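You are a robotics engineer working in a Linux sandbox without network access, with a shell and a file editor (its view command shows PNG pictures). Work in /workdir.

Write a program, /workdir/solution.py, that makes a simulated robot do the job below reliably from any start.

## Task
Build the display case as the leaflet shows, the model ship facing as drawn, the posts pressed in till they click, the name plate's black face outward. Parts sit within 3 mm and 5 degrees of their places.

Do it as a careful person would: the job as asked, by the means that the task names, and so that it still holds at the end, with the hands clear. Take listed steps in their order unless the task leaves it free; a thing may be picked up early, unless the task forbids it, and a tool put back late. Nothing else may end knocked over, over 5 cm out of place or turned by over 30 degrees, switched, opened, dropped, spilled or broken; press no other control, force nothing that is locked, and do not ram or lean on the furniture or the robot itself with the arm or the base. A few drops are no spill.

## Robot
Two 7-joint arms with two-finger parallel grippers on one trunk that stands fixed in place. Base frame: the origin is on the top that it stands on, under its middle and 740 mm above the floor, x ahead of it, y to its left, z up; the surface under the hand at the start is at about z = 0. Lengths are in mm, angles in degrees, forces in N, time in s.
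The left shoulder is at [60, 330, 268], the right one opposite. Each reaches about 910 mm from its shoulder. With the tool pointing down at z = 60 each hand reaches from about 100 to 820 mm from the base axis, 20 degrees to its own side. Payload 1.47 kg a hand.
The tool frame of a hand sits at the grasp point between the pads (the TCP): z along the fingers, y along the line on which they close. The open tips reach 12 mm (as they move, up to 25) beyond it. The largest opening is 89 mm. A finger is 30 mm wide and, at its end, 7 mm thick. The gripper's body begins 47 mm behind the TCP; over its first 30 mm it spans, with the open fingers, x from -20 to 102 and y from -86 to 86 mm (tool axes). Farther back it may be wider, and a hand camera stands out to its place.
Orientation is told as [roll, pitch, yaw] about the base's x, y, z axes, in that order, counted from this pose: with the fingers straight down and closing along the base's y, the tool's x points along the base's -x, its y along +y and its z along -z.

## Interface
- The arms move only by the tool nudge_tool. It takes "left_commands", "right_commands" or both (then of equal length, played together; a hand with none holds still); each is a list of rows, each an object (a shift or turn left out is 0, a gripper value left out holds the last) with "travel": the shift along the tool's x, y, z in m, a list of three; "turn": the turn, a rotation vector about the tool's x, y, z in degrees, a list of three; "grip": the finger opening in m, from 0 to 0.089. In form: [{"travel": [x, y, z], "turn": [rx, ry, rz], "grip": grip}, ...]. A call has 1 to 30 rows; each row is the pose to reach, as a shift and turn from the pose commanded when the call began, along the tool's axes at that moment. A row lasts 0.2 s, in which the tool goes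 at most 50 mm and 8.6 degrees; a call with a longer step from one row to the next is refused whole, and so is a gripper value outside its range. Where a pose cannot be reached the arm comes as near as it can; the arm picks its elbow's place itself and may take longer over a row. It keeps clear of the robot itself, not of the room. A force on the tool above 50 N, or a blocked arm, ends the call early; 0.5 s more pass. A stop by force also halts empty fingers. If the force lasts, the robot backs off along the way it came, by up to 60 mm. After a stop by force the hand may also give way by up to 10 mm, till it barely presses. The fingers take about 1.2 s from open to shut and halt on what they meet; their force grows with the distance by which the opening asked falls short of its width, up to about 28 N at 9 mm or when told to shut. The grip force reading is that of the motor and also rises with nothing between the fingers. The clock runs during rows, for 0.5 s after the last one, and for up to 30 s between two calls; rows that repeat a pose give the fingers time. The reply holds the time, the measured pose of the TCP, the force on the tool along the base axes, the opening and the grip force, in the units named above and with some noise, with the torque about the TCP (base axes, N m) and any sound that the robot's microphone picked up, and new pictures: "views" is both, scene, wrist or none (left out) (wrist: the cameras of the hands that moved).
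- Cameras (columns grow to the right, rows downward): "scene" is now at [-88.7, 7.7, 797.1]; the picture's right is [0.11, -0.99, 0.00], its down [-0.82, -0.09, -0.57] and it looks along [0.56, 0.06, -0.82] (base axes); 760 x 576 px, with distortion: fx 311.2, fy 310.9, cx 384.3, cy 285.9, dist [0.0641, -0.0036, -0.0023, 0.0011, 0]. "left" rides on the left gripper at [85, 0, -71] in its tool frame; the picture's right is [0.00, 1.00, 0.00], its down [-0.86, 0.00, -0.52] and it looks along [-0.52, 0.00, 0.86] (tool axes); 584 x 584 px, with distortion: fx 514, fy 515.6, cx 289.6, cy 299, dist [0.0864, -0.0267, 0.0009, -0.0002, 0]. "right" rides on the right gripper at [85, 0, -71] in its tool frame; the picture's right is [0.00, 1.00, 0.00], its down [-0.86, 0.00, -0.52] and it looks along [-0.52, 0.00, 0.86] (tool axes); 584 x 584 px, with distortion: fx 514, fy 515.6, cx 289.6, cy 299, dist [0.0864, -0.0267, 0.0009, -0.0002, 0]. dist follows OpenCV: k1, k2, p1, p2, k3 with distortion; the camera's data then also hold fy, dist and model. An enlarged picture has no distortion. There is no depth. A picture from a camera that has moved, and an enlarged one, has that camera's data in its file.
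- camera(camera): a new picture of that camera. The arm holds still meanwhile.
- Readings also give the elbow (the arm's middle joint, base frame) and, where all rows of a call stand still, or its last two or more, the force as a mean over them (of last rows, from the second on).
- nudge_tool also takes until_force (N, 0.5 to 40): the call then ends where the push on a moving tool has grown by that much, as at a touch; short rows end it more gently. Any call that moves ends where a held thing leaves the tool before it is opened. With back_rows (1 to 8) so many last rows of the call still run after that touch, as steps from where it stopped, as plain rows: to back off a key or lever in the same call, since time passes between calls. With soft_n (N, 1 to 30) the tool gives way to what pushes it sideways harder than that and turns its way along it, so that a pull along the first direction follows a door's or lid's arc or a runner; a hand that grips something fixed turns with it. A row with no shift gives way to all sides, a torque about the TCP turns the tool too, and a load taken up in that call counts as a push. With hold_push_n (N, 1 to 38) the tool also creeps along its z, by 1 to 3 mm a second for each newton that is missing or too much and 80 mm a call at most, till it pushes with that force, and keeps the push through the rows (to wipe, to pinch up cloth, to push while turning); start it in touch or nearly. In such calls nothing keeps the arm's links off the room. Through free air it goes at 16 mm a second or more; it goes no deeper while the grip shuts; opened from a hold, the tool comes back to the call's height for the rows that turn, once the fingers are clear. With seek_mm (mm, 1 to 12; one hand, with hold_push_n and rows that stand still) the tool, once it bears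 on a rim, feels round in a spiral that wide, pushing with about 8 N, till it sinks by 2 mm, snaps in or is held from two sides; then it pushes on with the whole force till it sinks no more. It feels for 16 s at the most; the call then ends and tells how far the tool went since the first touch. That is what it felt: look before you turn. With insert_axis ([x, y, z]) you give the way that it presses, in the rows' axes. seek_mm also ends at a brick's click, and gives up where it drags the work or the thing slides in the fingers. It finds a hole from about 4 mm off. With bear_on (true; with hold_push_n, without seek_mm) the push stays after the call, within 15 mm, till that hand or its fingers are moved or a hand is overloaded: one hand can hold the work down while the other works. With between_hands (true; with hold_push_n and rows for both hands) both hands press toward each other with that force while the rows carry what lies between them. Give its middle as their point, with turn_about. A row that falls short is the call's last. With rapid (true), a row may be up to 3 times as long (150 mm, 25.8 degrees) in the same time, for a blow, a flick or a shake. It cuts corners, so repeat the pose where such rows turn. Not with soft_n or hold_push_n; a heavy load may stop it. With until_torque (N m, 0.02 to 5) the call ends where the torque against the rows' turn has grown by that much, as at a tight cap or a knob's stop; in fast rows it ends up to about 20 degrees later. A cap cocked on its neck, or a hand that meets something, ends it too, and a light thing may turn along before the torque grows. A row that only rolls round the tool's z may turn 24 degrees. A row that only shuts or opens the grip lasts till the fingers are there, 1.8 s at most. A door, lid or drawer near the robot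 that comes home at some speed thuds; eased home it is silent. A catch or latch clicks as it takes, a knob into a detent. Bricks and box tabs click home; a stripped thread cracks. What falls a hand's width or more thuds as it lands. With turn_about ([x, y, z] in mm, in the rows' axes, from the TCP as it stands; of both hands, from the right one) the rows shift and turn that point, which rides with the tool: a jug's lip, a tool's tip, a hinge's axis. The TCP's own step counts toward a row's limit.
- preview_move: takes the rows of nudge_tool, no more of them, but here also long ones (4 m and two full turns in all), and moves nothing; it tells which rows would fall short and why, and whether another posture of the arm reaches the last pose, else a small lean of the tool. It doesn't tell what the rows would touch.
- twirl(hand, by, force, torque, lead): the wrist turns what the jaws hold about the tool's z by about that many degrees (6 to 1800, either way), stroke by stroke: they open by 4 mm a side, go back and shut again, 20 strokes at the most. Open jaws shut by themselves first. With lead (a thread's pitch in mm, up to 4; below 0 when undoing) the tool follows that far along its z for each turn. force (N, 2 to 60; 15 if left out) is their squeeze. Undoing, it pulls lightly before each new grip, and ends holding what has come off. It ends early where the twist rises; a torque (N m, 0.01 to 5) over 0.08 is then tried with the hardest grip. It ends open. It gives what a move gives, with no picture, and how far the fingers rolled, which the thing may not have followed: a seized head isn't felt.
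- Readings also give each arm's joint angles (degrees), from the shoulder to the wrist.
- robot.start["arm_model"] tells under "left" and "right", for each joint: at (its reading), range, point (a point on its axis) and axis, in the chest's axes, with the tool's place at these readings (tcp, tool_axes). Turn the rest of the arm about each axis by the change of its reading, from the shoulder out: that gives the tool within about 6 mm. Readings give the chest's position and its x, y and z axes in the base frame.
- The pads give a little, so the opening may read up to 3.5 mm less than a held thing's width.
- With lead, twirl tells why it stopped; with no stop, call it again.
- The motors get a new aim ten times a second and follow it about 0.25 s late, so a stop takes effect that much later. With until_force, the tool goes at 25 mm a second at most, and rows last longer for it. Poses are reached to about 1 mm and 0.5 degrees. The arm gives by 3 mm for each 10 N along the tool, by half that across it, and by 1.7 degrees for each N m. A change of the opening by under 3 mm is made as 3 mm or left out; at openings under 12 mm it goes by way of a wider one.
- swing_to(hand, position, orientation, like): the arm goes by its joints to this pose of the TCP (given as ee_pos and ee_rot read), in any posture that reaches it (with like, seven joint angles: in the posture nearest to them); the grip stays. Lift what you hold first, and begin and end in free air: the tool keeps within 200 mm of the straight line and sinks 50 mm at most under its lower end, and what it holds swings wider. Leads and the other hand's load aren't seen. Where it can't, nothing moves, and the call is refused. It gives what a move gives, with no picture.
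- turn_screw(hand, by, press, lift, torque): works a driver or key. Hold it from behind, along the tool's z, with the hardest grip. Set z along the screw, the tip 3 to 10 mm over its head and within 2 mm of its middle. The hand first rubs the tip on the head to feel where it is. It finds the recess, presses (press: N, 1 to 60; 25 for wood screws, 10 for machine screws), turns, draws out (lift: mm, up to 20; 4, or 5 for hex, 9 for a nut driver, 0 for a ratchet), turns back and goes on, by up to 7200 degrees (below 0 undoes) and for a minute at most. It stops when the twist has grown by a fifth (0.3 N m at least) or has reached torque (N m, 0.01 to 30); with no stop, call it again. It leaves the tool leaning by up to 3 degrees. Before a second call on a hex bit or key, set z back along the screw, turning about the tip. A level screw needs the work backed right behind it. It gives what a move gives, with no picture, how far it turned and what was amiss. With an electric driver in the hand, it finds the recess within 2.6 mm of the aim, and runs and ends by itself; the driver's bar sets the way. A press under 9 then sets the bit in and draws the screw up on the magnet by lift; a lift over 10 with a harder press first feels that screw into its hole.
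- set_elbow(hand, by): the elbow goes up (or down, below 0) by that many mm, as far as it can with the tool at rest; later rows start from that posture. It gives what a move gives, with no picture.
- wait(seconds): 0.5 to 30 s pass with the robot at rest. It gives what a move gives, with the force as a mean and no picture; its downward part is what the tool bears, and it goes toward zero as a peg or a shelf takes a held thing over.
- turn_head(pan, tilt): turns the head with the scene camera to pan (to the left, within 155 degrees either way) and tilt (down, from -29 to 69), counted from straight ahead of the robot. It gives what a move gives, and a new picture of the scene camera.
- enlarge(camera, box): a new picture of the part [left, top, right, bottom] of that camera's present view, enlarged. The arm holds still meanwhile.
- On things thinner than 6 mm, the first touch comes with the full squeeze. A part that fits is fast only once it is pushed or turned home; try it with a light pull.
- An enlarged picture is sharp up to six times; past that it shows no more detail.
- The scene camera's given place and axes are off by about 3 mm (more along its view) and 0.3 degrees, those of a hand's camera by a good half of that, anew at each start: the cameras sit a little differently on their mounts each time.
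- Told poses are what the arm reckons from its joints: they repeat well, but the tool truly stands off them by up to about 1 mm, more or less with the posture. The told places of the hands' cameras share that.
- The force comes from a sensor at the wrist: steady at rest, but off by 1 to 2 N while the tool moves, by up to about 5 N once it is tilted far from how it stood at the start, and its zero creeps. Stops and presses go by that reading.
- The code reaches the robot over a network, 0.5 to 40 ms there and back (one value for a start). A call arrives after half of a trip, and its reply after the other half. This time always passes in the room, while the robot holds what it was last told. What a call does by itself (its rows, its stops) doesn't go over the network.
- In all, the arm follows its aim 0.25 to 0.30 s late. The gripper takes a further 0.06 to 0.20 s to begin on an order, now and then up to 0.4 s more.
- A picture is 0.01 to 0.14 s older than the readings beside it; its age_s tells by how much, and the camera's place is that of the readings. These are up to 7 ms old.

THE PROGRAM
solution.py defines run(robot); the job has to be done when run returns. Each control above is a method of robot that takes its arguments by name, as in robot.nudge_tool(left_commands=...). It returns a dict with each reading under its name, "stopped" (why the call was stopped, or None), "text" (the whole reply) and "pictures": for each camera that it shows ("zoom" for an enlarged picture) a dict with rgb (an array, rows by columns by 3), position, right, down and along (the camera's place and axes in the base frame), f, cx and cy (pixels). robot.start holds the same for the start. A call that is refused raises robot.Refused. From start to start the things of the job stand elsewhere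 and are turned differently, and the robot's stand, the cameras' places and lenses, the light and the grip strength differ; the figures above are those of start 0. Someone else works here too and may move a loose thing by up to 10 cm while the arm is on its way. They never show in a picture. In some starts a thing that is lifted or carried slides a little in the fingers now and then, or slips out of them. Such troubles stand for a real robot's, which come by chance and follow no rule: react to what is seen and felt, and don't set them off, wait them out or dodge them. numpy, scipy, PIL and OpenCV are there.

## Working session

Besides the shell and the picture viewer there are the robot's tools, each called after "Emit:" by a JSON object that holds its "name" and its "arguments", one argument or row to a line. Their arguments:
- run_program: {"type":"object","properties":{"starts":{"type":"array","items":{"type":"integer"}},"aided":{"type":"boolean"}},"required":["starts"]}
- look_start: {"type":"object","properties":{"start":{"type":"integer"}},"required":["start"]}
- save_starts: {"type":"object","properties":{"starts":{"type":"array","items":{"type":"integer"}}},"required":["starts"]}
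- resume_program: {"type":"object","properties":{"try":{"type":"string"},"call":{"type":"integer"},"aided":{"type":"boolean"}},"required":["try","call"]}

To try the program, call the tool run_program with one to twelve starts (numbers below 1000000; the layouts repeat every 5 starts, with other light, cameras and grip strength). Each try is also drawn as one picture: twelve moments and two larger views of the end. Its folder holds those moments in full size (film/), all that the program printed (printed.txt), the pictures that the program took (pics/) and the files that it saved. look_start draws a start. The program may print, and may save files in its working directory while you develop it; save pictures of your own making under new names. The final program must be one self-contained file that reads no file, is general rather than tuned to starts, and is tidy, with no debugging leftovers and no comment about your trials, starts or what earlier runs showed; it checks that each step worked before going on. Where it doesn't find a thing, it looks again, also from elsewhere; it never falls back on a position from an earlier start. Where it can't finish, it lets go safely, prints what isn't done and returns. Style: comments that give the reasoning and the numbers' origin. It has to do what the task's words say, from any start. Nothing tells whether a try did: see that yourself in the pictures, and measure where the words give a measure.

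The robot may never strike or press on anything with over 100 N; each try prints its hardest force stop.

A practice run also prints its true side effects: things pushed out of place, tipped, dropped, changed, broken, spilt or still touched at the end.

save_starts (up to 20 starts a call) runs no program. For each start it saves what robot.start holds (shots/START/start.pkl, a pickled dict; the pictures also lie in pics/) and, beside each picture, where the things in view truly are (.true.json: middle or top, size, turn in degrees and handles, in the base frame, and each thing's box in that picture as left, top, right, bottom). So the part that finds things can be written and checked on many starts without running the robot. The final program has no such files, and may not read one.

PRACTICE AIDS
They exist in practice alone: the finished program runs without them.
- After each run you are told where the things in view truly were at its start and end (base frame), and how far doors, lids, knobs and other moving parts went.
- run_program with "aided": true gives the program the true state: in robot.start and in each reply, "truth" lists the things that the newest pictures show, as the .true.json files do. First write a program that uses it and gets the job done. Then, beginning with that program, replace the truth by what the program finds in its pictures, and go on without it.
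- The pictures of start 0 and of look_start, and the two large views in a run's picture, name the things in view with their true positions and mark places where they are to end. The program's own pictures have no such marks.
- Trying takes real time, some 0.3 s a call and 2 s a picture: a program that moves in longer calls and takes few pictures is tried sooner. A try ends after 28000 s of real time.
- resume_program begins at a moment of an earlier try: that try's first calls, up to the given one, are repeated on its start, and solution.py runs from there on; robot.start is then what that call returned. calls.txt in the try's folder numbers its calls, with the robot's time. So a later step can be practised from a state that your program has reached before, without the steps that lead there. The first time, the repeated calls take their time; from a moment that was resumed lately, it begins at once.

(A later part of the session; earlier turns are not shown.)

```bash
cd /workdir; ls dev runs | head -80; wc -l dev/p*.py; cat dev/p1_geom.py dev/p2_arm.py
```

```text
dev:
F0.pk
base.py
lg
log.py
mk
mont.py
p1_geom.py
p2_arm.py
p3_see.py
p4_parts.py
p5_job.py
t.py
tail.py
vis0.py
x1.py

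runs:
002_start1
003_start0
004_start0
004_start1
004_start2
004_start3
004_start4
005_start0
006_start0
007_start0
008_start0
009_start0
010_start1
010_start2
010_start3
010_start4
011_start10
011_start5
011_start6
011_start7
011_start8
011_start9
012_start11
012_start12
   87 dev/p1_geom.py
  206 dev/p2_arm.py
  213 dev/p3_see.py
  154 dev/p4_parts.py
  377 dev/p5_job.py
 1037 total
import copy
import re

import cv2
import numpy as np
from scipy.spatial.transform import Rotation

UP = np.array([0.0, 0.0, 1.0])
TOOL_DOWN = np.diag([-1.0, 1.0, -1.0])      # the tool's axes at roll = pitch = yaw = 0


class Mishap(Exception):
    """A step went wrong; the message says how. It may be tried again."""


# ---------------------------------------------------------------- poses (4 x 4 matrices, mm)

def pose(place=(0, 0, 0), axes=None):
    T = np.eye(4)
    T[:3, 3] = place
    if axes is not None:
        T[:3, :3] = axes
    return T


def turned(vector):
    """Axes turned by a rotation vector in degrees."""
    return Rotation.from_rotvec(np.asarray(vector, float), degrees=True).as_matrix()


def turn_of(axes):
    return Rotation.from_matrix(axes[:3, :3]).as_rotvec(degrees=True)


def upright(x, y, z, yaw):
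    return pose((x, y, z), turned((0, 0, yaw)))


def hand_down(x, y, z, yaw, lean=0.0):
    """Fingers down. At yaw 0 the camera is on the -x side; lean tips the wrist to that side."""
    return pose((x, y, z), turned((0, 0, yaw)) @ turned((0, -lean, 0)) @ TOOL_DOWN)


def offset(six):
    return pose(six[:3], turned(six[3:6]))


def shifted(T, by):
    return pose(T[:3, 3] + by, T[:3, :3])


def at_height(T, z):
    return shifted(T, UP * (z - T[2, 3]))


def backed(T, by):
    """The tool's pose drawn back along its fingers."""
    return T @ pose((0, 0, -by))


def raised(T, z):
    """The tool's pose drawn back along its fingers till it is at height z or more."""
    return backed(T, max(z - T[2, 3], 0) / -T[2, 2])


def apply(T, points):
    return np.asarray(points, float) @ T[:3, :3].T + T[:3, 3]


def inv(T):
    return pose(-T[:3, :3].T @ T[:3, 3], T[:3, :3].T)


def yaw_of(T):
    return np.degrees(np.arctan2(T[1, 0], T[0, 0]))


def wrap(angle, period=360.0):
    return (angle + period / 2) % period - period / 2


def gap(A, B):
    """Distance (mm) and angle (degrees) between two poses."""
    return (np.linalg.norm(A[:3, 3] - B[:3, 3]),
            np.linalg.norm(turn_of(A[:3, :3].T @ B[:3, :3])))


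# ---------------------------------------------------------------- one arm

TOUCHED = "on the row's line"        # the reply's words for a call that until_force has ended
MOUNT = pose((85, 0, -70.7), turned((0, -31.13, 0)) @ turned((0, 0, 90)))     # a hand's camera, nominally


class Arm:
    def __init__(self, robot, side):
        self.robot, self.side = robot, side
        self.sign = 1 if side == "left" else -1
        model = robot.start["arm_model"][side]
        chest = pose(robot.start["chest position"], np.array(robot.start["chest axes"]).T)
        self.zero = np.array(model["at"])
        self.range = np.array(model["range"])
        self.points = apply(chest, model["point"])
        self.axes = np.array(model["axis"]) @ chest[:3, :3].T
        tool = Rotation.from_matrix(np.array(model["tool_axes"]).T).as_matrix()
        self.tool0 = chest @ pose(model["tcp"], tool)
        self.shoulder = self.points[0]
        self.mount = MOUNT
        self.calibrated = False
        self.clicks = 0
        self.read(robot.start)
        self.forget_aim()

    def read(self, reply):
        s = self.side
        axes = Rotation.from_euler("xyz", reply[s + "_ee_rot"], degrees=True).as_matrix()
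        self.T = pose(reply[s + "_ee_pos"], axes @ TOOL_DOWN)
        self.force = np.array(reply[s + "_contact_force"])
        self.width = reply[s + "_grip_width"]
        self.joints = np.array(reply[s + "_joint angles"])
        self.clicks += bool(re.search(r"heard:.*(snap|click)", reply.get("text", "")))

    @property
    def z(self):
        return self.T[2, 3]

    # -- kinematics

    def forward(self, joints):
        """The tool's pose and its Jacobian (mm and degrees per degree) at these joint angles."""
        M, points, axes = np.eye(4), [], []
        for point, axis, by in zip(self.points, self.axes, joints - self.zero):
            points.append(apply(M, point))
            axes.append(M[:3, :3] @ axis)
            R = turned(axis * by)
            M = M @ pose(point - R @ point, R)
        T, axes = M @ self.tool0, np.array(axes)
        return T, np.hstack([np.radians(np.cross(axes, T[:3, 3] - points)), axes]).T

    def posture(self, T):
        """Joint angles for T with the elbow on top, or None out of reach.

        A high elbow keeps the links over everything on the table and away from the walls. The
        shoulder's housing juts out inward at 270 mm, the height of the leaflet's top corners;
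        with joint 1 at 18 degrees or more it is turned away from them."""
        bearing = self.bearing(T)
        inward = -self.sign * bearing
        first = max(inward, min(18.0, inward + 30))
        roll = wrap(yaw_of(T) - bearing)
        q = np.array([first, 0, inward - first, 110, 0, 70, self.sign * roll])
        for _ in range(40):
            now, J = self.forward(q)
            miss = np.r_[T[:3, 3] - now[:3, 3], turn_of(T[:3, :3] @ now[:3, :3].T)]
            if np.abs(miss).max() < 0.2:
                q[6] = wrap(q[6])
                return q
            J = J[:, 1:]
            step = np.linalg.solve(J.T @ J + 0.01 * np.eye(6), J.T @ miss)
            q[1:] += step * min(1.0, 25 / np.abs(step).max())
        return None

    def ease(self, T):
        """Degrees that the tightest joint has to spare at T; below 0 where T is out of reach."""
        q = self.posture(T)
        if q is None:
            return -1.0
        spare = np.minimum(q - self.range[:, 0], self.range[:, 1] - q)
        spare[3] = min(spare[3], q[3] - 28)     # the arm is stretched out at 23 degrees
        return spare.min()

    def bearing(self, T):
        """The direction from the shoulder to T, seen from above."""
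        out = T[:3, 3] - self.shoulder
        return np.degrees(np.arctan2(out[1], out[0]))

    # -- motion

    def rows(self, poses, grip=None, **options):
        """Play these poses of the tool (base frame) as the rows of one call; tells why it stopped."""
        steps = [inv(self.aim) @ T for T in poses]
        rows = [{"travel": (S[:3, 3] / 1000).tolist(), "turn": turn_of(S).tolist()} for S in steps]
        if grip is not None:
            for row in rows:
                row["grip"] = grip / 1000
        reply = self.robot.nudge_tool(**{self.side + "_commands": rows}, **options)
        self.read(reply)
        self.follow_aim(poses[-1], reply["stopped"], "hold_push_n" in options)
        return reply["stopped"]

    def forget_aim(self):
        self.aim, self.doubt = self.T, np.diag([1.0] * 3 + [0.2] * 3) ** 2

    def follow_aim(self, asked, stopped, pushed):
        """Keep track of the commanded pose, from which rows count but which no reading tells.

        The tool stands up to 0.5 mm and 0.25 degrees off it, and 0.25 degrees make 1.3 mm on a
        way of 300 mm. So a Kalman filter averages the readings after moves through free air."""
        way = asked[:3, 3] - self.aim[:3, 3]
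        length = np.linalg.norm(way)
        far, angle = gap(self.T, asked)
        touched = stopped and TOUCHED in stopped and length > 0
        if not touched and not pushed and (stopped or far > 8 or angle > 3):
            return self.forget_aim()
        lever = np.eye(6)
        lever[:3, 3:] = np.radians(np.cross(np.eye(3), way)).T
        self.doubt = lever @ self.doubt @ lever.T + np.diag([0.03] * 3 + [0.004] * 3) ** 2
        self.aim = asked
        miss = np.r_[self.T[:3, 3] - asked[:3, 3], turn_of(self.T[:3, :3] @ asked[:3, :3].T)]
        if pushed:
            self.aim = shifted(asked, miss[:3])
            self.doubt[:3, :3] += np.eye(3) * 3.0 ** 2
        elif touched:
            self.aim = shifted(asked, way * (way @ miss[:3]) / length ** 2)
            self.doubt[:3, :3] += np.outer(way, way) / length ** 2
        elif length > 3 and np.linalg.norm(self.force) < 2.0:
            gain = self.doubt @ np.linalg.inv(self.doubt + np.diag([0.35] * 3 + [0.35] * 3) ** 2)
            fix = gain @ miss
            self.aim = pose(asked[:3, 3] + fix[:3], turned(fix[3:]) @ asked[:3, :3])
            self.doubt = self.doubt - gain @ self.doubt

    def along_line(self, T, shares):
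        D = inv(self.aim) @ T
        return [self.aim @ pose(D[:3, 3] * s, turned(turn_of(D) * s)) for s in shares]

    def rows_needed(self, T, step):
        far, angle = gap(self.aim, T)
        return int(np.ceil(max(far / step, angle / 8, 1e-6)))       # a row may turn 8.6 degrees

    def line(self, T, step=40.0):
        """One straight move that starts and ends gently, so that a held part is not flung."""
        n = self.rows_needed(T, step)
        speeds = np.r_[0.35, 0.7, np.ones(n - 1), 0.6, 0.25] if n > 1 else np.ones(1)
        stopped = self.rows(self.along_line(T, np.cumsum(speeds) / speeds.sum()))
        if stopped or gap(self.T, T)[0] > 6:
            raise Mishap(stopped or f"the {self.side} hand fell short of {np.round(T[:3, 3])}")

    def touch(self, T, force):
        """Go slowly toward T till the tool meets that force (N); tells whether it did."""
        n = min(self.rows_needed(T, 5.0), 30)
        stopped = self.rows(self.along_line(T, np.arange(1, n + 1) / n), until_force=force)
        if stopped and TOUCHED not in stopped:
            raise Mishap(stopped)
        return bool(stopped)

    def press(self, force, seek=None):
        """Push straight down with that force; with seek (mm), feel round for a hole first."""
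        options = {"seek_mm": seek, "insert_axis": (-self.aim[2, :3]).tolist()} if seek else {}
        self.rows([self.aim] * 4, hold_push_n=force, **options)

    def grip(self, width):
        self.rows([self.aim], width)

    def go(self, T, step=40.0):
        """A straight move of any length; the wrist turns the way that joint 7 has room for."""
        start, q = self.aim, self.posture(T)
        if q is None:
            raise Mishap(f"the {self.side} hand cannot reach {np.round(T[:3, 3])}")
        if max(gap(start, T)) < 0.1:
            return
        about = self.sign * (q[6] - self.joints[6]) + wrap(self.bearing(T) - self.bearing(start))
        spin = about + wrap(yaw_of(T) - yaw_of(start) - about)
        lean = turn_of(start[:3, :3].T @ turned((0, 0, -spin)) @ T[:3, :3])
        way = T[:3, 3] - start[:3, 3]
        legs = int(np.ceil(max(np.linalg.norm(way) / step / 22, abs(spin) / 150, 1e-6)))    # 30 rows a call
        for s in np.arange(1, legs + 1) / legs:
            axes = turned((0, 0, spin * s)) @ start[:3, :3] @ turned(lean * s)
            self.line(pose(start[:3, 3] + way * s, axes), step)

    def swing(self, T):
        """Take the empty hand to T by the joints, which also sets a drifted elbow right again."""
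        q = self.posture(T)
        if q is None:
            return self.go(T)
        angles = Rotation.from_matrix(T[:3, :3] @ TOOL_DOWN).as_euler("xyz", degrees=True)
        try:
            self.read(self.robot.swing_to(hand=self.side, position=T[:3, 3].tolist(),
                                          orientation=angles.tolist(), like=q.tolist()))
        except self.robot.Refused:
            return self.go(T)
        self.forget_aim()

    def look(self):
        """A picture of the hand's camera, once the arm has settled.

        The camera's told place lies up to 1 mm beside where the TCP's reading puts it. Moves go by
        the latter, so the place is taken from it; the camera's axes are the finer ones."""
        self.read(self.robot.wait(seconds=0.8))
        view = View(self.robot.camera(camera=self.side)["pictures"][self.side])
        self.T = pose(self.T[:3, 3], view.T[:3, :3] @ MOUNT[:3, :3].T)
        view.T = self.T @ self.mount
        view.blockers = fingers(self.T, self.width)
        return view
```

```bash
cd /workdir; cat dev/p3_see.py dev/p4_parts.py
```

```text
# ---------------------------------------------------------------- fitting edges to pictures

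class View:
    """A picture with its camera."""

    def __init__(self, picture):
        axes = np.array([picture["right"], picture["down"], picture["along"]], float).T
        self.T = pose(picture["position"], Rotation.from_matrix(axes).as_matrix())
        self.f = np.array([picture["f"], picture.get("fy") or picture["f"]])
        self.centre = np.array([picture["cx"], picture["cy"]])
        self.dist = picture.get("dist")
        self.blockers = []      # boxes in the base frame that hide what lies behind
        self.rgb = cv2.GaussianBlur(np.asarray(picture["rgb"], np.float32), (0, 0), 0.6)

    @property
    def eye(self):
        return self.T[:3, 3]

    def pixels(self, points, T=None):
        p = apply(inv(self.T if T is None else T), points)
        depth = np.maximum(p[..., 2], 1.0)
        x, y = np.clip(p[..., 0] / depth, -2, 2), np.clip(p[..., 1] / depth, -2, 2)
        if self.dist is not None:
            k1, k2, p1, p2 = self.dist[:4]
            r = x * x + y * y
            s = 1 + k1 * r + k2 * r * r
            x, y = (x * s + 2 * p1 * x * y + p2 * (r + 2 * x * x),
                    y * s + p1 * (r + 2 * y * y) + 2 * p2 * x * y)
        return np.stack([x, y], -1) * self.f + self.centre

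    def shows(self, points, margin=4, blockers=()):
        """Which points lie in the picture, with nothing known in front of them."""
        uv = self.pixels(points)
        seen = ((uv >= margin) & (uv <= np.array(self.rgb.shape[1::-1]) - 1 - margin)).all(-1)
        for T, low, high in [*self.blockers, *blockers]:
            eye = apply(inv(T), self.eye)
            ray = apply(inv(T), points) - eye
            ray[np.abs(ray) < 1e-9] = 1e-9
            a, b = (np.array(low) - eye) / ray, (np.array(high) - eye) / ray
            enter, leave = np.minimum(a, b).max(-1), np.maximum(a, b).min(-1)
            seen &= ~((enter < leave) & (enter < 1) & (leave > 0))
        return seen

    def sample(self, uv):
        grid = np.asarray(uv, np.float32).reshape(len(uv), -1, 2)
        values = cv2.remap(self.rgb, grid[..., 0], grid[..., 1], cv2.INTER_LINEAR,
                           borderMode=cv2.BORDER_REPLICATE)
        return values.reshape(np.shape(uv)[:-1] + (3,))

    def colour(self, points):
        """Median colour at those of the points that show; None if hardly any do."""
        points = np.asarray(points, float)
        seen = self.shows(points)
        if seen.mean() < 0.3:
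            return None
        return np.median(self.sample(self.pixels(points[seen])), axis=0)


def ring(points):
    return [(np.array(a, float), np.array(b, float)) for a, b in zip(points, [*points[1:], points[0]])]


def frame_edges(x, y, half_x, half_y, z):
    return ring([(x + sx * half_x, y + sy * half_y, z) for sx, sy in ((-1, -1), (1, -1), (1, 1), (-1, 1))])


def box_edges(low, high, eye, outline_only=False):
    """The edges of a box that face the eye (given in the box's frame)."""
    bounds, edges = np.array([low, high], float), []
    facing = np.array([eye < bounds[0], eye > bounds[1]])
    for k, i, j in ((0, 1, 2), (1, 2, 0), (2, 0, 1)):
        for si in (0, 1):
            for sj in (0, 1):
                faces = int(facing[si, i]) + int(facing[sj, j])
                if faces == 1 or (faces == 2 and not outline_only):
                    ends = bounds.copy()
                    ends[:, i], ends[:, j] = bounds[si, i], bounds[sj, j]
                    edges.append((ends[0], ends[1]))
    return edges


def edge_points(view, T, shape, spacing=5.0):
    """Points along the shape's visible edges, some pixels apart, with the edges' directions."""
    edges, solids = shape(apply(inv(T), view.eye))
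    points, along = [np.zeros((0, 3))], [np.zeros((0, 3))]
    for a, b in edges:
        length = np.linalg.norm(np.diff(view.pixels(apply(T, [a, b])), axis=0))
        n = int(min(length / spacing, 120))
        if n:
            points.append(a + (b - a) * (np.arange(n)[:, None] + 1) / (n + 1))
            along.append(np.tile((b - a) / np.linalg.norm(b - a), (n, 1)))
    points, along = np.vstack(points), np.vstack(along)
    # A solid is shrunk by 0.4 mm, or it would hide its own edges.
    own = [(T, np.array(low) + 0.4, np.array(high) - 0.4) for low, high in solids]
    seen = view.shows(apply(T, points), blockers=own)
    return points[seen], along[seen]


def edge_match(view, T, points, along, reach):
    """For each model point the best picture edge across it: pixel, normal and strength."""
    uv = view.pixels(apply(T, points))
    tangent = view.pixels(apply(T, points + 0.5 * along)) - uv
    tangent /= np.linalg.norm(tangent, axis=1, keepdims=True) + 1e-9
    normal = tangent[:, ::-1] * (1, -1)
    steps = np.arange(-np.ceil(reach) - 1.5, np.ceil(reach) + 1.6, 0.5)
    grid = (uv[:, None, None] + steps[None, :, None, None] * normal[:, None, None]
            + np.arange(-2, 3)[None, None, :, None] * tangent[:, None, None])
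    profile = view.sample(grid).mean(2)
    # Relative to the brightness an edge is equally strong in any light; 20 tames grain in the dark.
    profile /= profile.mean(1, keepdims=True) + 20
    slope = np.sqrt(((profile[:, 3:] - profile[:, :-3]) ** 2).mean(-1)) / 1.5
    steps = (steps[3:] + steps[:-3]) / 2
    peak = (slope[:, 1:-1] >= slope[:, :-2]) & (slope[:, 1:-1] > slope[:, 2:])
    worth = peak * np.sqrt(slope[:, 1:-1]) * np.exp(-0.5 * (steps[1:-1] / reach) ** 2)
    k, i = worth.argmax(1) + 1, np.arange(len(uv))
    left, top, right = slope[i, k - 1], slope[i, k], slope[i, k + 1]
    across = steps[k] + 0.25 * (right - left) / np.maximum(2 * top - left - right, 1e-6) * peak.any(1)
    return uv + across[:, None] * normal, normal, top * peak.any(1)


FAINT = 0.012       # least slope of an edge (share of the brightness per pixel); grain stays under it


def fit(views, T, shape, freedom, reaches=(5, 3, 2, 1.5), pivot=np.eye(4), lens=(0,) * 6, trust=0.0):
    """Shift and turn T till the shape's edges lie on those in the pictures.

    freedom and lens are the expected sizes of the six corrections to the thing (in the frame
    pivot, which is given in the thing's) and to the camera's mount; reaches are the pixels to
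    search in each round. Gives the pose, its support from 0 to 1, and the mount's correction.
    trust is the support that counts for a way of shifting of which the pictures show nothing."""
    sigma = np.array([*freedom, *lens], float)
    free, x = np.flatnonzero(sigma), np.zeros(12)

    def placed(x):
        return T @ pivot @ offset(x[:6]) @ inv(pivot)

    def misses(x):
        return np.concatenate([
            ((view.pixels(apply(placed(x), points), view.T @ offset(x[6:])) - uv) * normal).sum(1)
            for view, points, uv, normal, _ in matches])

    for reach in reaches:
        matches = []
        for view in views:
            moved = copy.copy(view)
            moved.T = view.T @ offset(x[6:])
            points, along = edge_points(moved, placed(x), shape)
            if len(points):
                matches.append((view, points, *edge_match(moved, placed(x), points, along, reach)))
        if sum(len(m[1]) for m in matches) < 12:
            return T, trust, np.eye(4)
        strength = np.concatenate([m[4] for m in matches])
        miss = misses(x)
        J = np.array([(misses(x + 0.01 * np.eye(12)[k]) - miss) / 0.01 for k in free]).T
        step = np.zeros(len(free))
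        for scale in np.array([1.0, 0.6, 0.35, 0.25, 0.25]) * reach:
            # Neighbouring points err alike, so each counts as if good to 1.5 px only.
            weight = np.minimum(strength / (4 * FAINT), 1) / (1 + ((miss + J @ step) / scale) ** 2) / 1.5 ** 2
            step = -np.linalg.solve(J.T @ (J * weight[:, None]) + np.diag(sigma[free] ** -2.0),
                                    J.T @ (weight * miss) + x[free] / sigma[free] ** 2)
        x[free] += step
    # The support is the share of points borne out, taken for the way of shifting that has least:
    # a thing that was pushed lengthwise still has its long edges in place.
    borne = (np.abs(miss + J @ step) < 0.9) * np.clip((strength - FAINT) / (2 * FAINT), 0, 1)
    ways = J[:, :2] / (np.linalg.norm(J[:, :2], axis=1, keepdims=True) + 1e-9)
    shares = np.linalg.solve(ways.T @ ways + 2 * np.eye(2), ways.T @ (ways * borne[:, None]) + 2 * trust * np.eye(2))
    return placed(x), np.linalg.eigvals(shares).real.min(), offset(x[6:])


def rectangles(view, half_x, half_y, z, middle, radius, count=4):
    """Likely poses (foot at height 0) of a level rectangle at height z, within radius of middle.

    The picture is redrawn as seen from above; for each turn the edges along the four sides of
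    the rectangle are summed at all places at once."""
    span = radius + np.hypot(half_x, half_y)
    cell = max(span / 250, min(half_y / 8, 2.0))
    n = int(span / cell)
    steps = np.arange(-n, n + 1) * cell
    x, y = np.meshgrid(steps, steps)
    points = np.stack([x + middle[0], y + middle[1], np.full_like(x, z)], -1)
    shown = cv2.erode(view.shows(points).astype(np.float32), np.ones((3, 3)))
    plan = cv2.GaussianBlur(np.log(view.sample(view.pixels(points)) + 20), (0, 0), 0.8)
    found = []
    for yaw in np.arange(0, 90, 2.5):
        M = cv2.getRotationMatrix2D((n, n), float(yaw), 1)
        known, level = (cv2.warpAffine(a, M, x.shape) for a in (shown, plan))
        dx, dy = (np.sqrt(cv2.transform(cv2.Sobel(level, -1, *d) ** 2, np.ones((1, 3)) / 3)) / 8
                  for d in ((1, 0), (0, 1)))
        # Edges count up to a slope of 0.05 a cell, so that a long faint one outweighs a short bright one.
        across_x = cv2.dilate(np.clip((dx - dy) / 0.05, 0, 1) * known, np.ones((1, 3)))
        across_y = cv2.dilate(np.clip((dy - dx) / 0.05, 0, 1) * known, np.ones((3, 1)))
        for a, b, quarter in ((half_x, half_y, 0), (half_y, half_x, 90)):
            a, b = round(a / cell), round(b / cell)

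            def round_the_sides(of_x, of_y):
                of_x, of_y = cv2.blur(of_x, (1, 2 * b + 1)), cv2.blur(of_y, (2 * a + 1, 1))
                return (np.roll(of_x, a, 1) + np.roll(of_x, -a, 1) + np.roll(of_y, b, 0) + np.roll(of_y, -b, 0))

            score = round_the_sides(across_x, across_y) / (round_the_sides(known, known) + 1)
            score[np.hypot(x, y) > radius] = 0
            for _ in range(2):
                i, j = np.unravel_index(score.argmax(), score.shape)
                place = turned((0, 0, yaw))[:2, :2] @ (steps[j], steps[i]) + middle[:2]
                found.append((score[i, j], upright(*place, 0, yaw + quarter)))
                score[max(i - b // 2, 0):i + b // 2, max(j - b // 2, 0):j + b // 2] = 0
    best = []
    for score, T in sorted(found, key=lambda f: -f[0]):
        if score > 0 and len(best) < count and all(
                gap(T, B)[0] > 5 * cell or abs(wrap(yaw_of(T) - yaw_of(B), 180)) > 9 for B in best):
            best.append(T)
    return best


# ---------------------------------------------------------------- the kit
# Sizes are in mm, measured on the kit's parts in pictures from several sides. Each thing's frame
# lies in the middle of its foot, x along its length. A shape takes the eye's place in that frame
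# and gives the edges to be seen from there and the boxes of the thing that may hide them.

def boxed(half_x, half_y, low, high, x=0.0, y=0.0):
    return (x - half_x, y - half_y, low), (x + half_x, y + half_y, high)


def chain(*points):
    return ring(points)[:-1]


def crosswise(half_y, *profile):
    """Edges along y at these (x, z)."""
    return [chain((x, -half_y, z), (x, half_y, z))[0] for x, z in profile]


HOLES = [(-62, 49), (62, 49), (-62, -35), (62, -35)]        # in the plinth, whose front is at -y
POST_RACK = boxed(86, 12, 5, 20, y=112)
PANE_RACKS = [boxed(half, 7, 5, top, y=y) for y, half, top in
              ((85, 64.5, 21), (42, 64.5, 21), (-1, 44.5, 21), (-44, 44.5, 21), (-87, 36, 15))]


def block(box):
    return lambda eye: (box_edges(*box, eye, outline_only=True), [])


def plinth_shape(eye):
    return box_edges(*boxed(80, 67, 0, 22), eye), []


def plinth_marks(eye):
    """The slot and the holes, which tell the plinth's front from its back."""
    holes = [edge for x, y in HOLES for edge in frame_edges(x, y, 5.5, 5.5, 22)]
    return frame_edges(0, -56, 31, 2.3, 22) + holes, []


def rack_shape(racks):
    return lambda eye: ([edge for rack in racks for edge in box_edges(*rack, eye)], racks)


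def tray_shape(half_x, half_y, racks):
    """The rim is only 3 mm thick; with both its edges in the shape, neither is taken for the other."""
    def shape(eye):
        rim = box_edges(*boxed(half_x, half_y, 0, 9), eye, outline_only=True)
        rim += frame_edges(0, 0, half_x - 3, half_y - 3, 9)
        return rim + rack_shape(racks)(eye)[0], racks
    return shape


def ship_shape(eye):
    """The ship's nose points along x."""
    edges = crosswise(8, (-32, 48.1), (16, 48.1), (25.6, 37.5), (40.1, 30.7)) + crosswise(14, (-32, 28.9))
    edges += frame_edges(0, 0, 16, 16, 4.5) + (crosswise(14, (-32, 26)) if eye[0] < -32 else [])
    for s in (-1, 1):
        y = 8 * s
        edges += chain((-32, y, 28.9), (-32, y, 48.1), (16, y, 48.1), (25.6, y, 37.5), (40.1, y, 30.7))
        edges += chain((-15, 24 * s, 27.8), (16, y, 27.8))          # the wing
        aside = np.cross((1, 0, 0), eye - (0, 19.3 * s, 32.5))      # a round engine's outline shifts with the eye
        for by in (4 * aside / np.linalg.norm(aside), -4 * aside / np.linalg.norm(aside)):
            edges += chain(by + (-32, 19.3 * s, 32.5), by + (-20, 19.3 * s, 32.5))
    hull = [boxed(24, 8, 26, 48, x=-8), boxed(4.8, 8, 28, 37.5, x=20.8), boxed(12, 8, 27, 30.5, x=28),
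            boxed(5, 2, 47, 60, x=-28)]
    wings = [boxed(8.5, 24, 26, 28, x=-23.5), boxed(5, 21, 26, 28, x=-10), boxed(6, 15, 26, 28, x=1)]
    return edges, hull + wings


def post_shape(eye):
    """A square peg, a grooved shaft, and a top of four bevelled prongs round a core."""
    shaft = boxed(7, 7, 12, 101)
    edges = frame_edges(0, 0, 3, 3, 104) + frame_edges(0, 0, 7, 7, 12) + frame_edges(0, 0, 4.8, 4.8, 0.4)
    edges += [(a, b) for a, b in box_edges(*shaft, eye, outline_only=True) if a[2] != b[2]]
    for x in (-1, 1):
        for y in (-1, 1):
            edges += chain((3 * x, 5.8 * y, 104), (5.8 * x, 5.8 * y, 104), (5.8 * x, 3 * y, 104))
            edges += chain((2 * x, 7 * y, 101), (7 * x, 7 * y, 101), (7 * x, 2 * y, 101))
    return edges, [shaft, boxed(5, 5, 0, 13), boxed(5.8, 5.8, 100, 104)]


def fingers(T, width):
    """Boxes round the two fingers. Their tips swing forward as they close, by 13 mm in all."""
    tip = np.interp(width, (25, 40, 62, 70, 89), (25.1, 24.3, 20.7, 18.7, 12.6))
    return [(T, *boxed(15.5, thick / 2, -100, tip - back, y=side * (width / 2 + thick / 2 + 0.5)))
            for side in (-1, 1) for thick, back in ((8, -1), (17, 19), (60, 50))]


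class Thing:
    """Something on the table. Its pose is kept relative to what holds it, if anything does.

    top is a level rectangle to find it by (half sizes, x of its middle, height), marks a shape
    that tells its front from its back, and give how far (mm) the height of its foot is in doubt."""

    def __init__(self, name, shape, top=None, marks=None, give=0.5):
        self.name, self.shape, self.top, self.marks, self.give = name, shape, top, marks, give
        self.holder, self.local = None, None

    @property
    def T(self):
        return self.local if self.holder is None else self.holder.T @ self.local


class Part(Thing):
    """A part of the case.

    grasps are tool poses in its frame and width its size between the fingers; seats are its equally
    good poses in the plinth's frame, which it enters by depth mm; solids are boxes round it."""

    def __init__(self, name, shape, solids, grasps, width, seats, depth, home=(None, None), **found_by):
        super().__init__(name, shape, **found_by)
        self.solids, self.grasps, self.width, self.seats, self.depth = solids, grasps, width, seats, depth
        self.home = self.holder, self.local = home
        self.opening = min(width + 20, 72)
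        # Carried at this height, its foot is 25 mm over the posts, and the open fingers clear the lid's knob.
        self.clear = max(140 + grasps[0][2, 3], 195)


def make_kit():
    """The plinth, the two trays, and the parts in the leaflet's order."""
    plinth = Thing("plinth", plinth_shape, (80, 67, 0, 22), plinth_marks, give=0)
    post_tray = Thing("post tray", tray_shape(110, 140, [POST_RACK]), (110, 140, 0, 9), rack_shape([POST_RACK]))
    pane_tray = Thing("pane tray", tray_shape(100, 125, PANE_RACKS), (100, 125, 0, 9), rack_shape(PANE_RACKS))

    # The closed fingers reach 25 mm past the TCP. Each grip is as deep as the part allows, so
    # that it can slide a little and still be held.
    def from_above(x, z, yaws):
        return [hand_down(x, 0, z, yaw) for yaw in yaws]

    def post(x, hole):
        return Part("post", post_shape, [boxed(7, 7, 0, 104)], from_above(0, 101, (90, 270)), 14,
                    [upright(*hole, 10, yaw) for yaw in (0, 90, 180, 270)], 12, (post_tray, pose((x, 112, 8))))

    def pane(name, half, rack_y, x, y, yaw, clear=True):
        """The hand's camera sees a held pane only edge-on, so it has no shape and goes by its rack."""
        return Part(name, None, [] if clear else [boxed(half, 1.5, 0, 90)], from_above(0, 85, (0, 180)), 3,
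                    [upright(x, y, 22, yaw + turn) for turn in (0, 180)], 92, (pane_tray, pose((0, rack_y, 8))))

    ship = Part("ship", ship_shape, [boxed(40, 24, 24, 38), boxed(34, 8, 24, 60), boxed(16, 16, 0, 24)],
                from_above(3, 56, (0, 180)), 16, [upright(0, 7, 16, 0)], 6, top=(24, 8, -8, 48), give=2)
    rim = ([boxed(73, 2.5, 0, 9, y=y) for y in (-50.5, 50.5)] + [boxed(2.5, 53, 0, 9, x=x) for x in (-70.5, 70.5)])
    lid = Part("lid", block(boxed(73, 53, 0, 9)), rim + [boxed(11, 11, 9, 30)], from_above(0, 38, (90, 270, 0, 180)),
               22, [upright(0, 7, 107, yaw) for yaw in (0, 180)], 7, top=(73, 53, 0, 9), give=2)
    # The plate is taken by its ends, with the wrist leaning 15 degrees to the black face's side (-y):
    # that keeps the gripper's body 10 mm off the lid and the fingertips 7 mm off the front pane.
    plate_box = boxed(30, 1.5, 0, 24)
    plate = Part("name plate", block(plate_box), [plate_box], [backed(hand_down(0, -4, 11.4, 90, 15), 21)], 60,
                 [upright(0, -56, 14, 0)], 8, (pane_tray, pose((0, -87, 8))))
    parts = [ship, *map(post, (-72, -24, 24, 72), HOLES),
             pane("star backdrop", 58.5, 85, 0, 49, 0, clear=False),
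             pane("narrow pane", 38.5, -1, 62, 7, 90), pane("narrow pane", 38.5, -44, -62, 7, 90),
             pane("wide pane", 58.5, 42, 0, -35, 0), lid, plate]
    return plinth, post_tray, pane_tray, parts
```

```bash
cd /workdir; cat dev/p5_job.py
```

```text
# ---------------------------------------------------------------- the job

SURE, FAIR = 0.55, 0.3      # support of a fit that needs no second thought, and the least that counts
PADS = pose((0, 0, 10))     # the middle of the pads' contact, about which a held part tips


def outlook(hand, point, height):
    """A pose at this height, turned like hand, that has the point in clear view.

    The camera sees from 2 degrees off the fingers' direction to 37, where the fingertips begin."""
    T = hand_down(0, 0, height, yaw_of(hand) + 180)
    eye, ray = apply(T, MOUNT[:3, 3]), T[:3, :3] @ turned((0, -22, 0)) @ UP
    return shifted(T, point - eye - ray * (point[2] - eye[2]) / ray[2])


class Builder:
    def __init__(self, robot):
        self.robot = robot
        self.arms = [Arm(robot, "left"), Arm(robot, "right")]
        self.arm = None         # the arm that is out over the table; the other one is parked
        self.plinth, self.post_tray, self.pane_tray, self.parts = make_kit()

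    @property
    def held(self):
        return next((part for part in self.parts if self.arm and part.holder is self.arm), None)

    # -- finding things

    def loaded_shape(self, thing):
        """The thing's shape, hidden where the parts that stand in it are in the way."""
        load = [np.sort(apply(part.local, box), axis=0) + [[-1.5], [1.5]]
                for part in self.parts if part.holder is thing for box in part.solids]

        def shape(eye):
            edges, solids = thing.shape(eye)
            return edges, solids + load
        return shape

    def settle(self, thing, view, T, shifts=(0, -2.5, 2.5)):
        """The best fit of a standing thing near T, and its support."""
        shape, freedom = self.loaded_shape(thing), (5, 5, thing.give, 0, 0, 3)
        return max((fit([view], T @ pose((x, y, 0)), shape, freedom)[:2] for x in shifts for y in shifts),
                   key=lambda found: found[1])

    def search(self, thing, view, middle, radius):
        """The best fit of a standing thing within radius of middle, and its support."""
        half_x, half_y, x, z = thing.top
        foot = 3.0 if isinstance(thing, Part) else 0.0      # on the table or on a tray's 5 mm floor
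        found = [(0.0, np.eye(4), 0.0)]
        for rough in rectangles(view, half_x, half_y, foot + z, middle, radius):
            for turn in (0, 180):
                T, support = self.settle(thing, view, rough @ upright(0, 0, foot, turn) @ pose((-x, 0, 0)), (0,))
                marks = fit([view], T, thing.marks, (0.3, 0.3, 0, 0, 0, 0.1), (1.5,))[1] if thing.marks else 0
                as_before = thing.T is not None and gap(T, thing.T)[1] < 45
                found.append((support + 0.5 * marks + 0.03 * as_before, T, support))
        return self.settle(thing, view, max(found, key=lambda f: f[0])[1])

    def scene(self, close_on=None, radius=0.0):
        """The scene camera's picture, or the part of it that shows radius mm round a point."""
        view = View(self.robot.camera(camera="scene")["pictures"]["scene"])
        if close_on is None:
            return view
        size = np.array(view.rgb.shape[1::-1])
        half = min(radius * view.f[0] / np.linalg.norm(close_on - view.eye) * 1.2, size.min() / 2)
        middle = np.clip(view.pixels(close_on), half, size - half)
        box = [int(edge) for edge in (*(middle - half), *(middle + half))]
        return View(self.robot.enlarge(camera="scene", box=box)["pictures"]["zoom"])

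    def survey(self, thing, middle, radius):
        """Find a thing with the scene camera, turning the head if the present view fails."""
        if self.arm:
            self.park(self.arm)
        size = np.hypot(*thing.top[:2])
        toward = np.degrees(np.arctan2(middle[1], middle[0]))
        for pan in (None, toward, toward + 30, toward - 30):
            if pan is not None:
                self.robot.turn_head(pan=float(pan), tilt=55.0)
            # A wide search is only rough; a second one in an enlarged picture confirms it.
            T, support = self.search(thing, self.scene(middle if radius < 300 else None, radius + size), middle, radius)
            if support > FAIR:
                T, support = self.search(thing, self.scene(T[:3, 3], size + 40), T[:3, 3], 25)
            if support > FAIR:
                thing.holder, thing.local = None, T
                return
        raise Mishap(f"the {thing.name} is nowhere to be seen")

    def look(self):
        """A picture of the working hand's camera; a held part's pose is brought up to date by it."""
        view, part = self.arm.look(), self.held
        if part:
            self.follow(part, view)
            view.blockers += [(part.T, np.array(low) - 2, np.array(high) + 2) for low, high in part.solids]
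        return view

    def follow(self, part, view):
        """Fit the held part: it may have slid down between the pads, or tipped about them."""
        if part.shape is None:
            return
        freedom = (0.7, 0.5, 2, 0.3, 2, 2 if part.name == "lid" else 0.3)      # the lid's knob is round

        def fitted(slid, tipped):
            local = PADS @ offset((0, 0, slid, 0, tipped, 0)) @ inv(PADS) @ part.local
            T, support, _ = fit([view], self.arm.T @ local, part.shape, freedom, (6, 4, 2.5, 1.5, 1.5), inv(local) @ PADS)
            return inv(self.arm.T) @ T, support - 0.004 * (abs(slid) + abs(tipped))

        local, support = fitted(0, 0)
        if support < SURE:
            local, support = max((fitted(slid, tipped) for slid in range(-2, 16, 2) for tipped in range(-6, 7, 2)),
                                 key=lambda found: found[1])
        if support > FAIR:
            part.local = local

    def locate(self, thing, hand, at, height):
        """Look at the thing from above, with its point at in clear view, and take its pose from that.

        Someone may have moved it by 100 mm; then it is sought, and looked at anew."""
        for _ in range(5):
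            self.travel(outlook(hand, apply(thing.T, at), height), height)
            view = self.look()
            T, support = self.settle(thing, view, thing.T)
            if support < SURE:
                T, support = max((T, support), self.search(thing, view, thing.T[:3, 3], 125), key=lambda f: f[1])
            if support < FAIR:
                self.survey(thing, thing.T[:3, 3], 200)
                continue
            moved, angle = gap(T, thing.T)
            thing.local = T
            if moved < 15 and angle < 10:
                return view
        raise Mishap(f"the {thing.name} is not seen clearly")

    def still_there(self, thing, view):
        """Whether a closer picture, which shows only a part of the thing, agrees with its pose."""
        T, support, _ = fit([view], thing.T, self.loaded_shape(thing), (0.3, 0.3, 0.3, 0, 0, 0.1), (3, 2, 1.5), trust=1.0)
        if support > SURE and gap(T, thing.T)[0] < 1.0:
            thing.local = at_height(T, thing.T[2, 3])
        return support > FAIR

    def calibrate(self):
        """Find the hand camera's true mount, which is off by up to 4 mm.

        The hand turns over the plinth: an error of the mount turns with it, the plinth does not."""
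        arm, plinth = self.arm, self.plinth
        for _ in range(3):
            ahead = arm.bearing(plinth.T) + 180
            hands = [hand_down(*plinth.T[:2, 3], 200, ahead + turn) for turn in (-110, 0, 110)]
            views = [self.locate(plinth, hand, (0, 0, 22), 200) for hand in hands]
            T, support, fix = fit(views, plinth.T, self.loaded_shape(plinth), (30, 30, 0.1, 0.05, 0.05, 20),
                                  (14, 8, 5, 3, 2, 1.5), lens=(2, 2, 2, 0.2, 0.2, 0.2))
            if support > SURE:
                plinth.local = upright(*T[:2, 3], 0, yaw_of(T))
                arm.mount, arm.calibrated = arm.mount @ fix, True
                return
        raise Mishap(f"the {arm.side} hand's views of the plinth do not agree")

    # -- moving about

    def travel(self, T, height):
        """Go to T: straight if it is near, else out along the fingers to height, across, and in."""
        arm = self.arm
        out, over = raised(arm.aim, height), raised(T, height)
        if np.linalg.norm((out - over)[:2, 3]) > 10 or gap(out, over)[1] > 8:
            arm.go(out)
            arm.go(over)
        arm.go(T)

    def park(self, arm):
        """Out to the side, clear of the other arm and of the scene camera's view."""
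        arm.go(raised(arm.aim, 200))
        T = hand_down(450, arm.sign * 420, 330, 180)
        if self.held and arm is self.arm:
            arm.go(at_height(arm.aim, max(arm.z, self.held.clear)))
            arm.go(T)
        else:
            self.swing(arm, T)

    @staticmethod
    def swing(arm, T):
        """A swing may sag by 50 mm, so it starts where the fingers would still clear the case."""
        arm.go(hand_down(*arm.aim[:2, 3], max(arm.z, 225), yaw_of(arm.aim) + 180))
        arm.swing(T)

    def plan(self, part):
        """The arm, the grasp and the seat: what is in easy reach, by the arm at work if it is near enough."""
        def cost(choice):
            arm, grasp, seat = choice
            ends = [part.T @ grasp, self.plinth.T @ seat @ grasp]
            poses = ends + [raised(T, part.clear) for T in ends]
            poses += [outlook(T, at, max(part.clear, 225)) for T, at in zip(ends, (part.T[:3, 3], self.plinth.T[:3, 3]))]
            reach = max(np.linalg.norm((T[:3, 3] - arm.shoulder)[:2]) for T in ends)
            twist = sum(abs(wrap(yaw_of(T) - arm.bearing(T))) for T in ends)
            return 50 * max(12 - min(map(arm.ease, poses)), 0) + reach - 100 * (arm is self.arm) + twist / 10

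        return min(((arm, grasp, seat) for arm in self.arms for grasp in part.grasps for seat in part.seats), key=cost)

    def take_turn(self, arm):
        if self.arm is not arm:
            if self.arm:
                self.park(self.arm)
            self.arm = arm
        if not arm.calibrated:
            self.calibrate()

    # -- the steps for one part

    def pick(self, part, grasp):
        arm, stand = self.arm, part.holder or part
        height = max(part.clear, 225)
        arm.grip(part.opening)
        self.swing(arm, outlook(part.T @ grasp, part.T[:3, 3], height))
        self.locate(stand, part.T @ grasp, (inv(stand.T) @ part.T)[:3, 3], height)
        self.travel(backed(part.T @ grasp, 45), part.clear)
        view = self.look()
        T = part.T
        if part.shape:
            if part.holder:
                view.blockers += [(stand.T, *rack) for rack in stand.shape(UP)[1]]
            T, support, _ = fit([view], T, part.shape, (1.5, 1.5, part.give, 0.2, 0.2, 1))
            if support < FAIR:
                raise Mishap(f"the {part.name} is not where it was")
        elif not self.still_there(stand, view):
            raise Mishap(f"the {stand.name} is not where it was")
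        else:
            T = part.T
        if part.name == "name plate" and not self.black_face_shows(T, view):
            part.local = part.local @ upright(0, 0, 0, 180)
            raise Mishap("the name plate's black face is on the other side")
        G = T @ grasp
        arm.line(backed(G, 40))
        if arm.touch(G, 8) and gap(arm.T, G)[0] > 3:
            raise Mishap(f"the fingers met something on the way to the {part.name}")
        arm.grip(0)
        if abs(arm.width - part.width) > 2:
            raise Mishap(f"the fingers closed to {arm.width} mm, not on the {part.name}")
        # The pads centre the part and square it to them; only its place along them is as found.
        off = inv(arm.T) @ G
        part.holder, part.local = arm, offset((off[0, 3], 0, off[2, 3], 0, turn_of(off)[1], 0)) @ inv(grasp)
        arm.line(shifted(arm.aim, 20 * UP), step=8)

    @staticmethod
    def black_face_shows(T, view):
        """The label fills the plate's upper half. Brass has some 70 % more red than blue in the sum of both."""
        red, _, blue = view.colour(apply(T, [(x, -1.5, z) for x in range(-26, 27, 2) for z in (13, 15, 17, 19, 21)]))
        return (red - blue) / (red + blue + 10) < 0.4

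    def seated(self, part, seat):
        """The hand's pose that has the held part in its seat."""
        return self.plinth.T @ seat @ inv(part.local)

    def carry(self, part, seat):
        """Bring the part to 4 mm over its seat's mouth."""
        arm = self.arm
        for _ in range(3):
            self.locate(self.plinth, self.seated(part, seat), (0, 0, 22), max(part.clear, 225))
            # The leaning hand comes in along its fingers, under the lid's edge; 25 mm leave room for a slide.
            self.travel(backed(shifted(self.seated(part, seat), UP * (part.depth + 4)), 25), part.clear)
            if self.still_there(self.plinth, self.look()):
                break
        arm.touch(shifted(self.seated(part, seat), UP * (part.depth + 4)), 4)

    def sink(self, part, seat):
        """Lower the part till it bears; gives how far over its seat it has stopped.

        A part that lands on a mouth's bevel is led in by it under a somewhat firmer push."""
        goal = self.seated(part, seat)
        for force in (5, 8, 12):
            self.arm.touch(shifted(goal, -4 * UP), force)
            if self.arm.z - goal[2, 3] < 2:
                break
        return self.arm.z - goal[2, 3]

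    def insert(self, part, seat):
        arm, clicks = self.arm, self.arm.clicks
        short = self.sink(part, seat)
        if part.shape is None:
            # A pane that went most of the way is in its grooves; if it stops early, it has slid.
            if short > 30:
                raise Mishap(f"the {part.name} does not enter its grooves")
            return short < 2
        for feel in (False, True):
            if short > 2:
                if feel:
                    arm.press(10, seek=4)
                self.look()
                short = arm.z - self.seated(part, seat)[2, 3]
        if short > 2.5:
            raise Mishap(f"the {part.name} stops {short:.0f} mm over its seat")
        if part.name == "post":
            for force in (14, 18, 22):
                if arm.clicks == clicks:
                    arm.press(force)
            return arm.clicks > clicks
        return True

    def release(self, part, seat):
        arm = self.arm
        arm.grip(part.opening)
        part.holder, part.local = self.plinth, seat
        arm.line(backed(arm.aim, 45), step=15)

    def press_home(self, part):
        """Press on the part's top with the shut fingertips, which also tells its height."""
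        arm, clicks = self.arm, self.arm.clicks
        top = 104 if part.name == "post" else 90
        T = hand_down(*apply(part.T, (0, 0, top + 25.1)), yaw_of(arm.aim) + 180)
        arm.go(at_height(arm.aim, T[2, 3] + 35))
        arm.grip(0)
        arm.go(shifted(T, 35 * UP))
        arm.touch(shifted(T, -4 * UP), 6)
        if part.name == "post":
            for force in (16, 22, 30):
                if arm.clicks == clicks:
                    arm.press(force)
        over = arm.z - T[2, 3]
        arm.line(shifted(arm.aim, 20 * UP), step=15)
        if abs(over) > 2.5 or (part.name == "post" and arm.clicks == clicks):
            raise Mishap(f"the {part.name} does not go home")

    def inspect(self, part):
        """See that a part sits in its seat; the task allows 3 mm and 5 degrees."""
        view = self.locate(self.plinth, self.arm.aim, (0, 0, 22), 225)
        T, support, _ = fit([view], part.T, part.shape, (2, 2, 1, 1, 1, 2))
        far, angle = gap(T, part.T)
        if support < FAIR or far > 2.5 or angle > 4:
            raise Mishap(f"the {part.name} is not seen in its seat")

    def fit_in(self, part):
        if not self.held:
            arm, grasp, self.seat = self.plan(part)
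            self.take_turn(arm)
            self.pick(part, grasp)
        self.carry(part, self.seat)
        home = self.insert(part, self.seat)
        self.release(part, self.seat)
        if not home:
            self.press_home(part)
        if part.name in ("ship", "lid", "name plate"):
            self.inspect(part)

    def recover(self, part):
        """Get into a state from which the part can be tried again."""
        arm = self.arm
        if self.held and abs(arm.width - part.width) < 2:
            arm.go(shifted(arm.aim, UP * min(part.depth + 5, max(part.clear - arm.z, 0))), step=10)
            return
        if self.held or part.holder is self.plinth:
            raise Mishap("lost")
        arm.grip(part.opening)
        arm.go(raised(arm.aim, part.clear))

    def build(self):
        for arm in self.arms:
            arm.go(at_height(arm.aim, 340))     # over the leaflet, which is 265 mm high
            self.park(arm)
        for thing in (self.plinth, self.post_tray, self.pane_tray):
            self.survey(thing, np.array([480.0, 0, 0]), 650)
        for part in self.parts:
            for tries_left in reversed(range(5)):
                try:
                    if part.T is None:
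                        self.survey(part, self.post_tray.T[:3, 3], 220)
                    self.fit_in(part)
                    break
                except Mishap as mishap:
                    print(f"{part.name}: {mishap}")
                    if not tries_left:
                        raise
                    self.recover(part)
        self.park(self.arm)


def run(robot):
    builder = Builder(robot)
    try:
        builder.build()
    except Mishap as mishap:
        print("Not done:", mishap)
```

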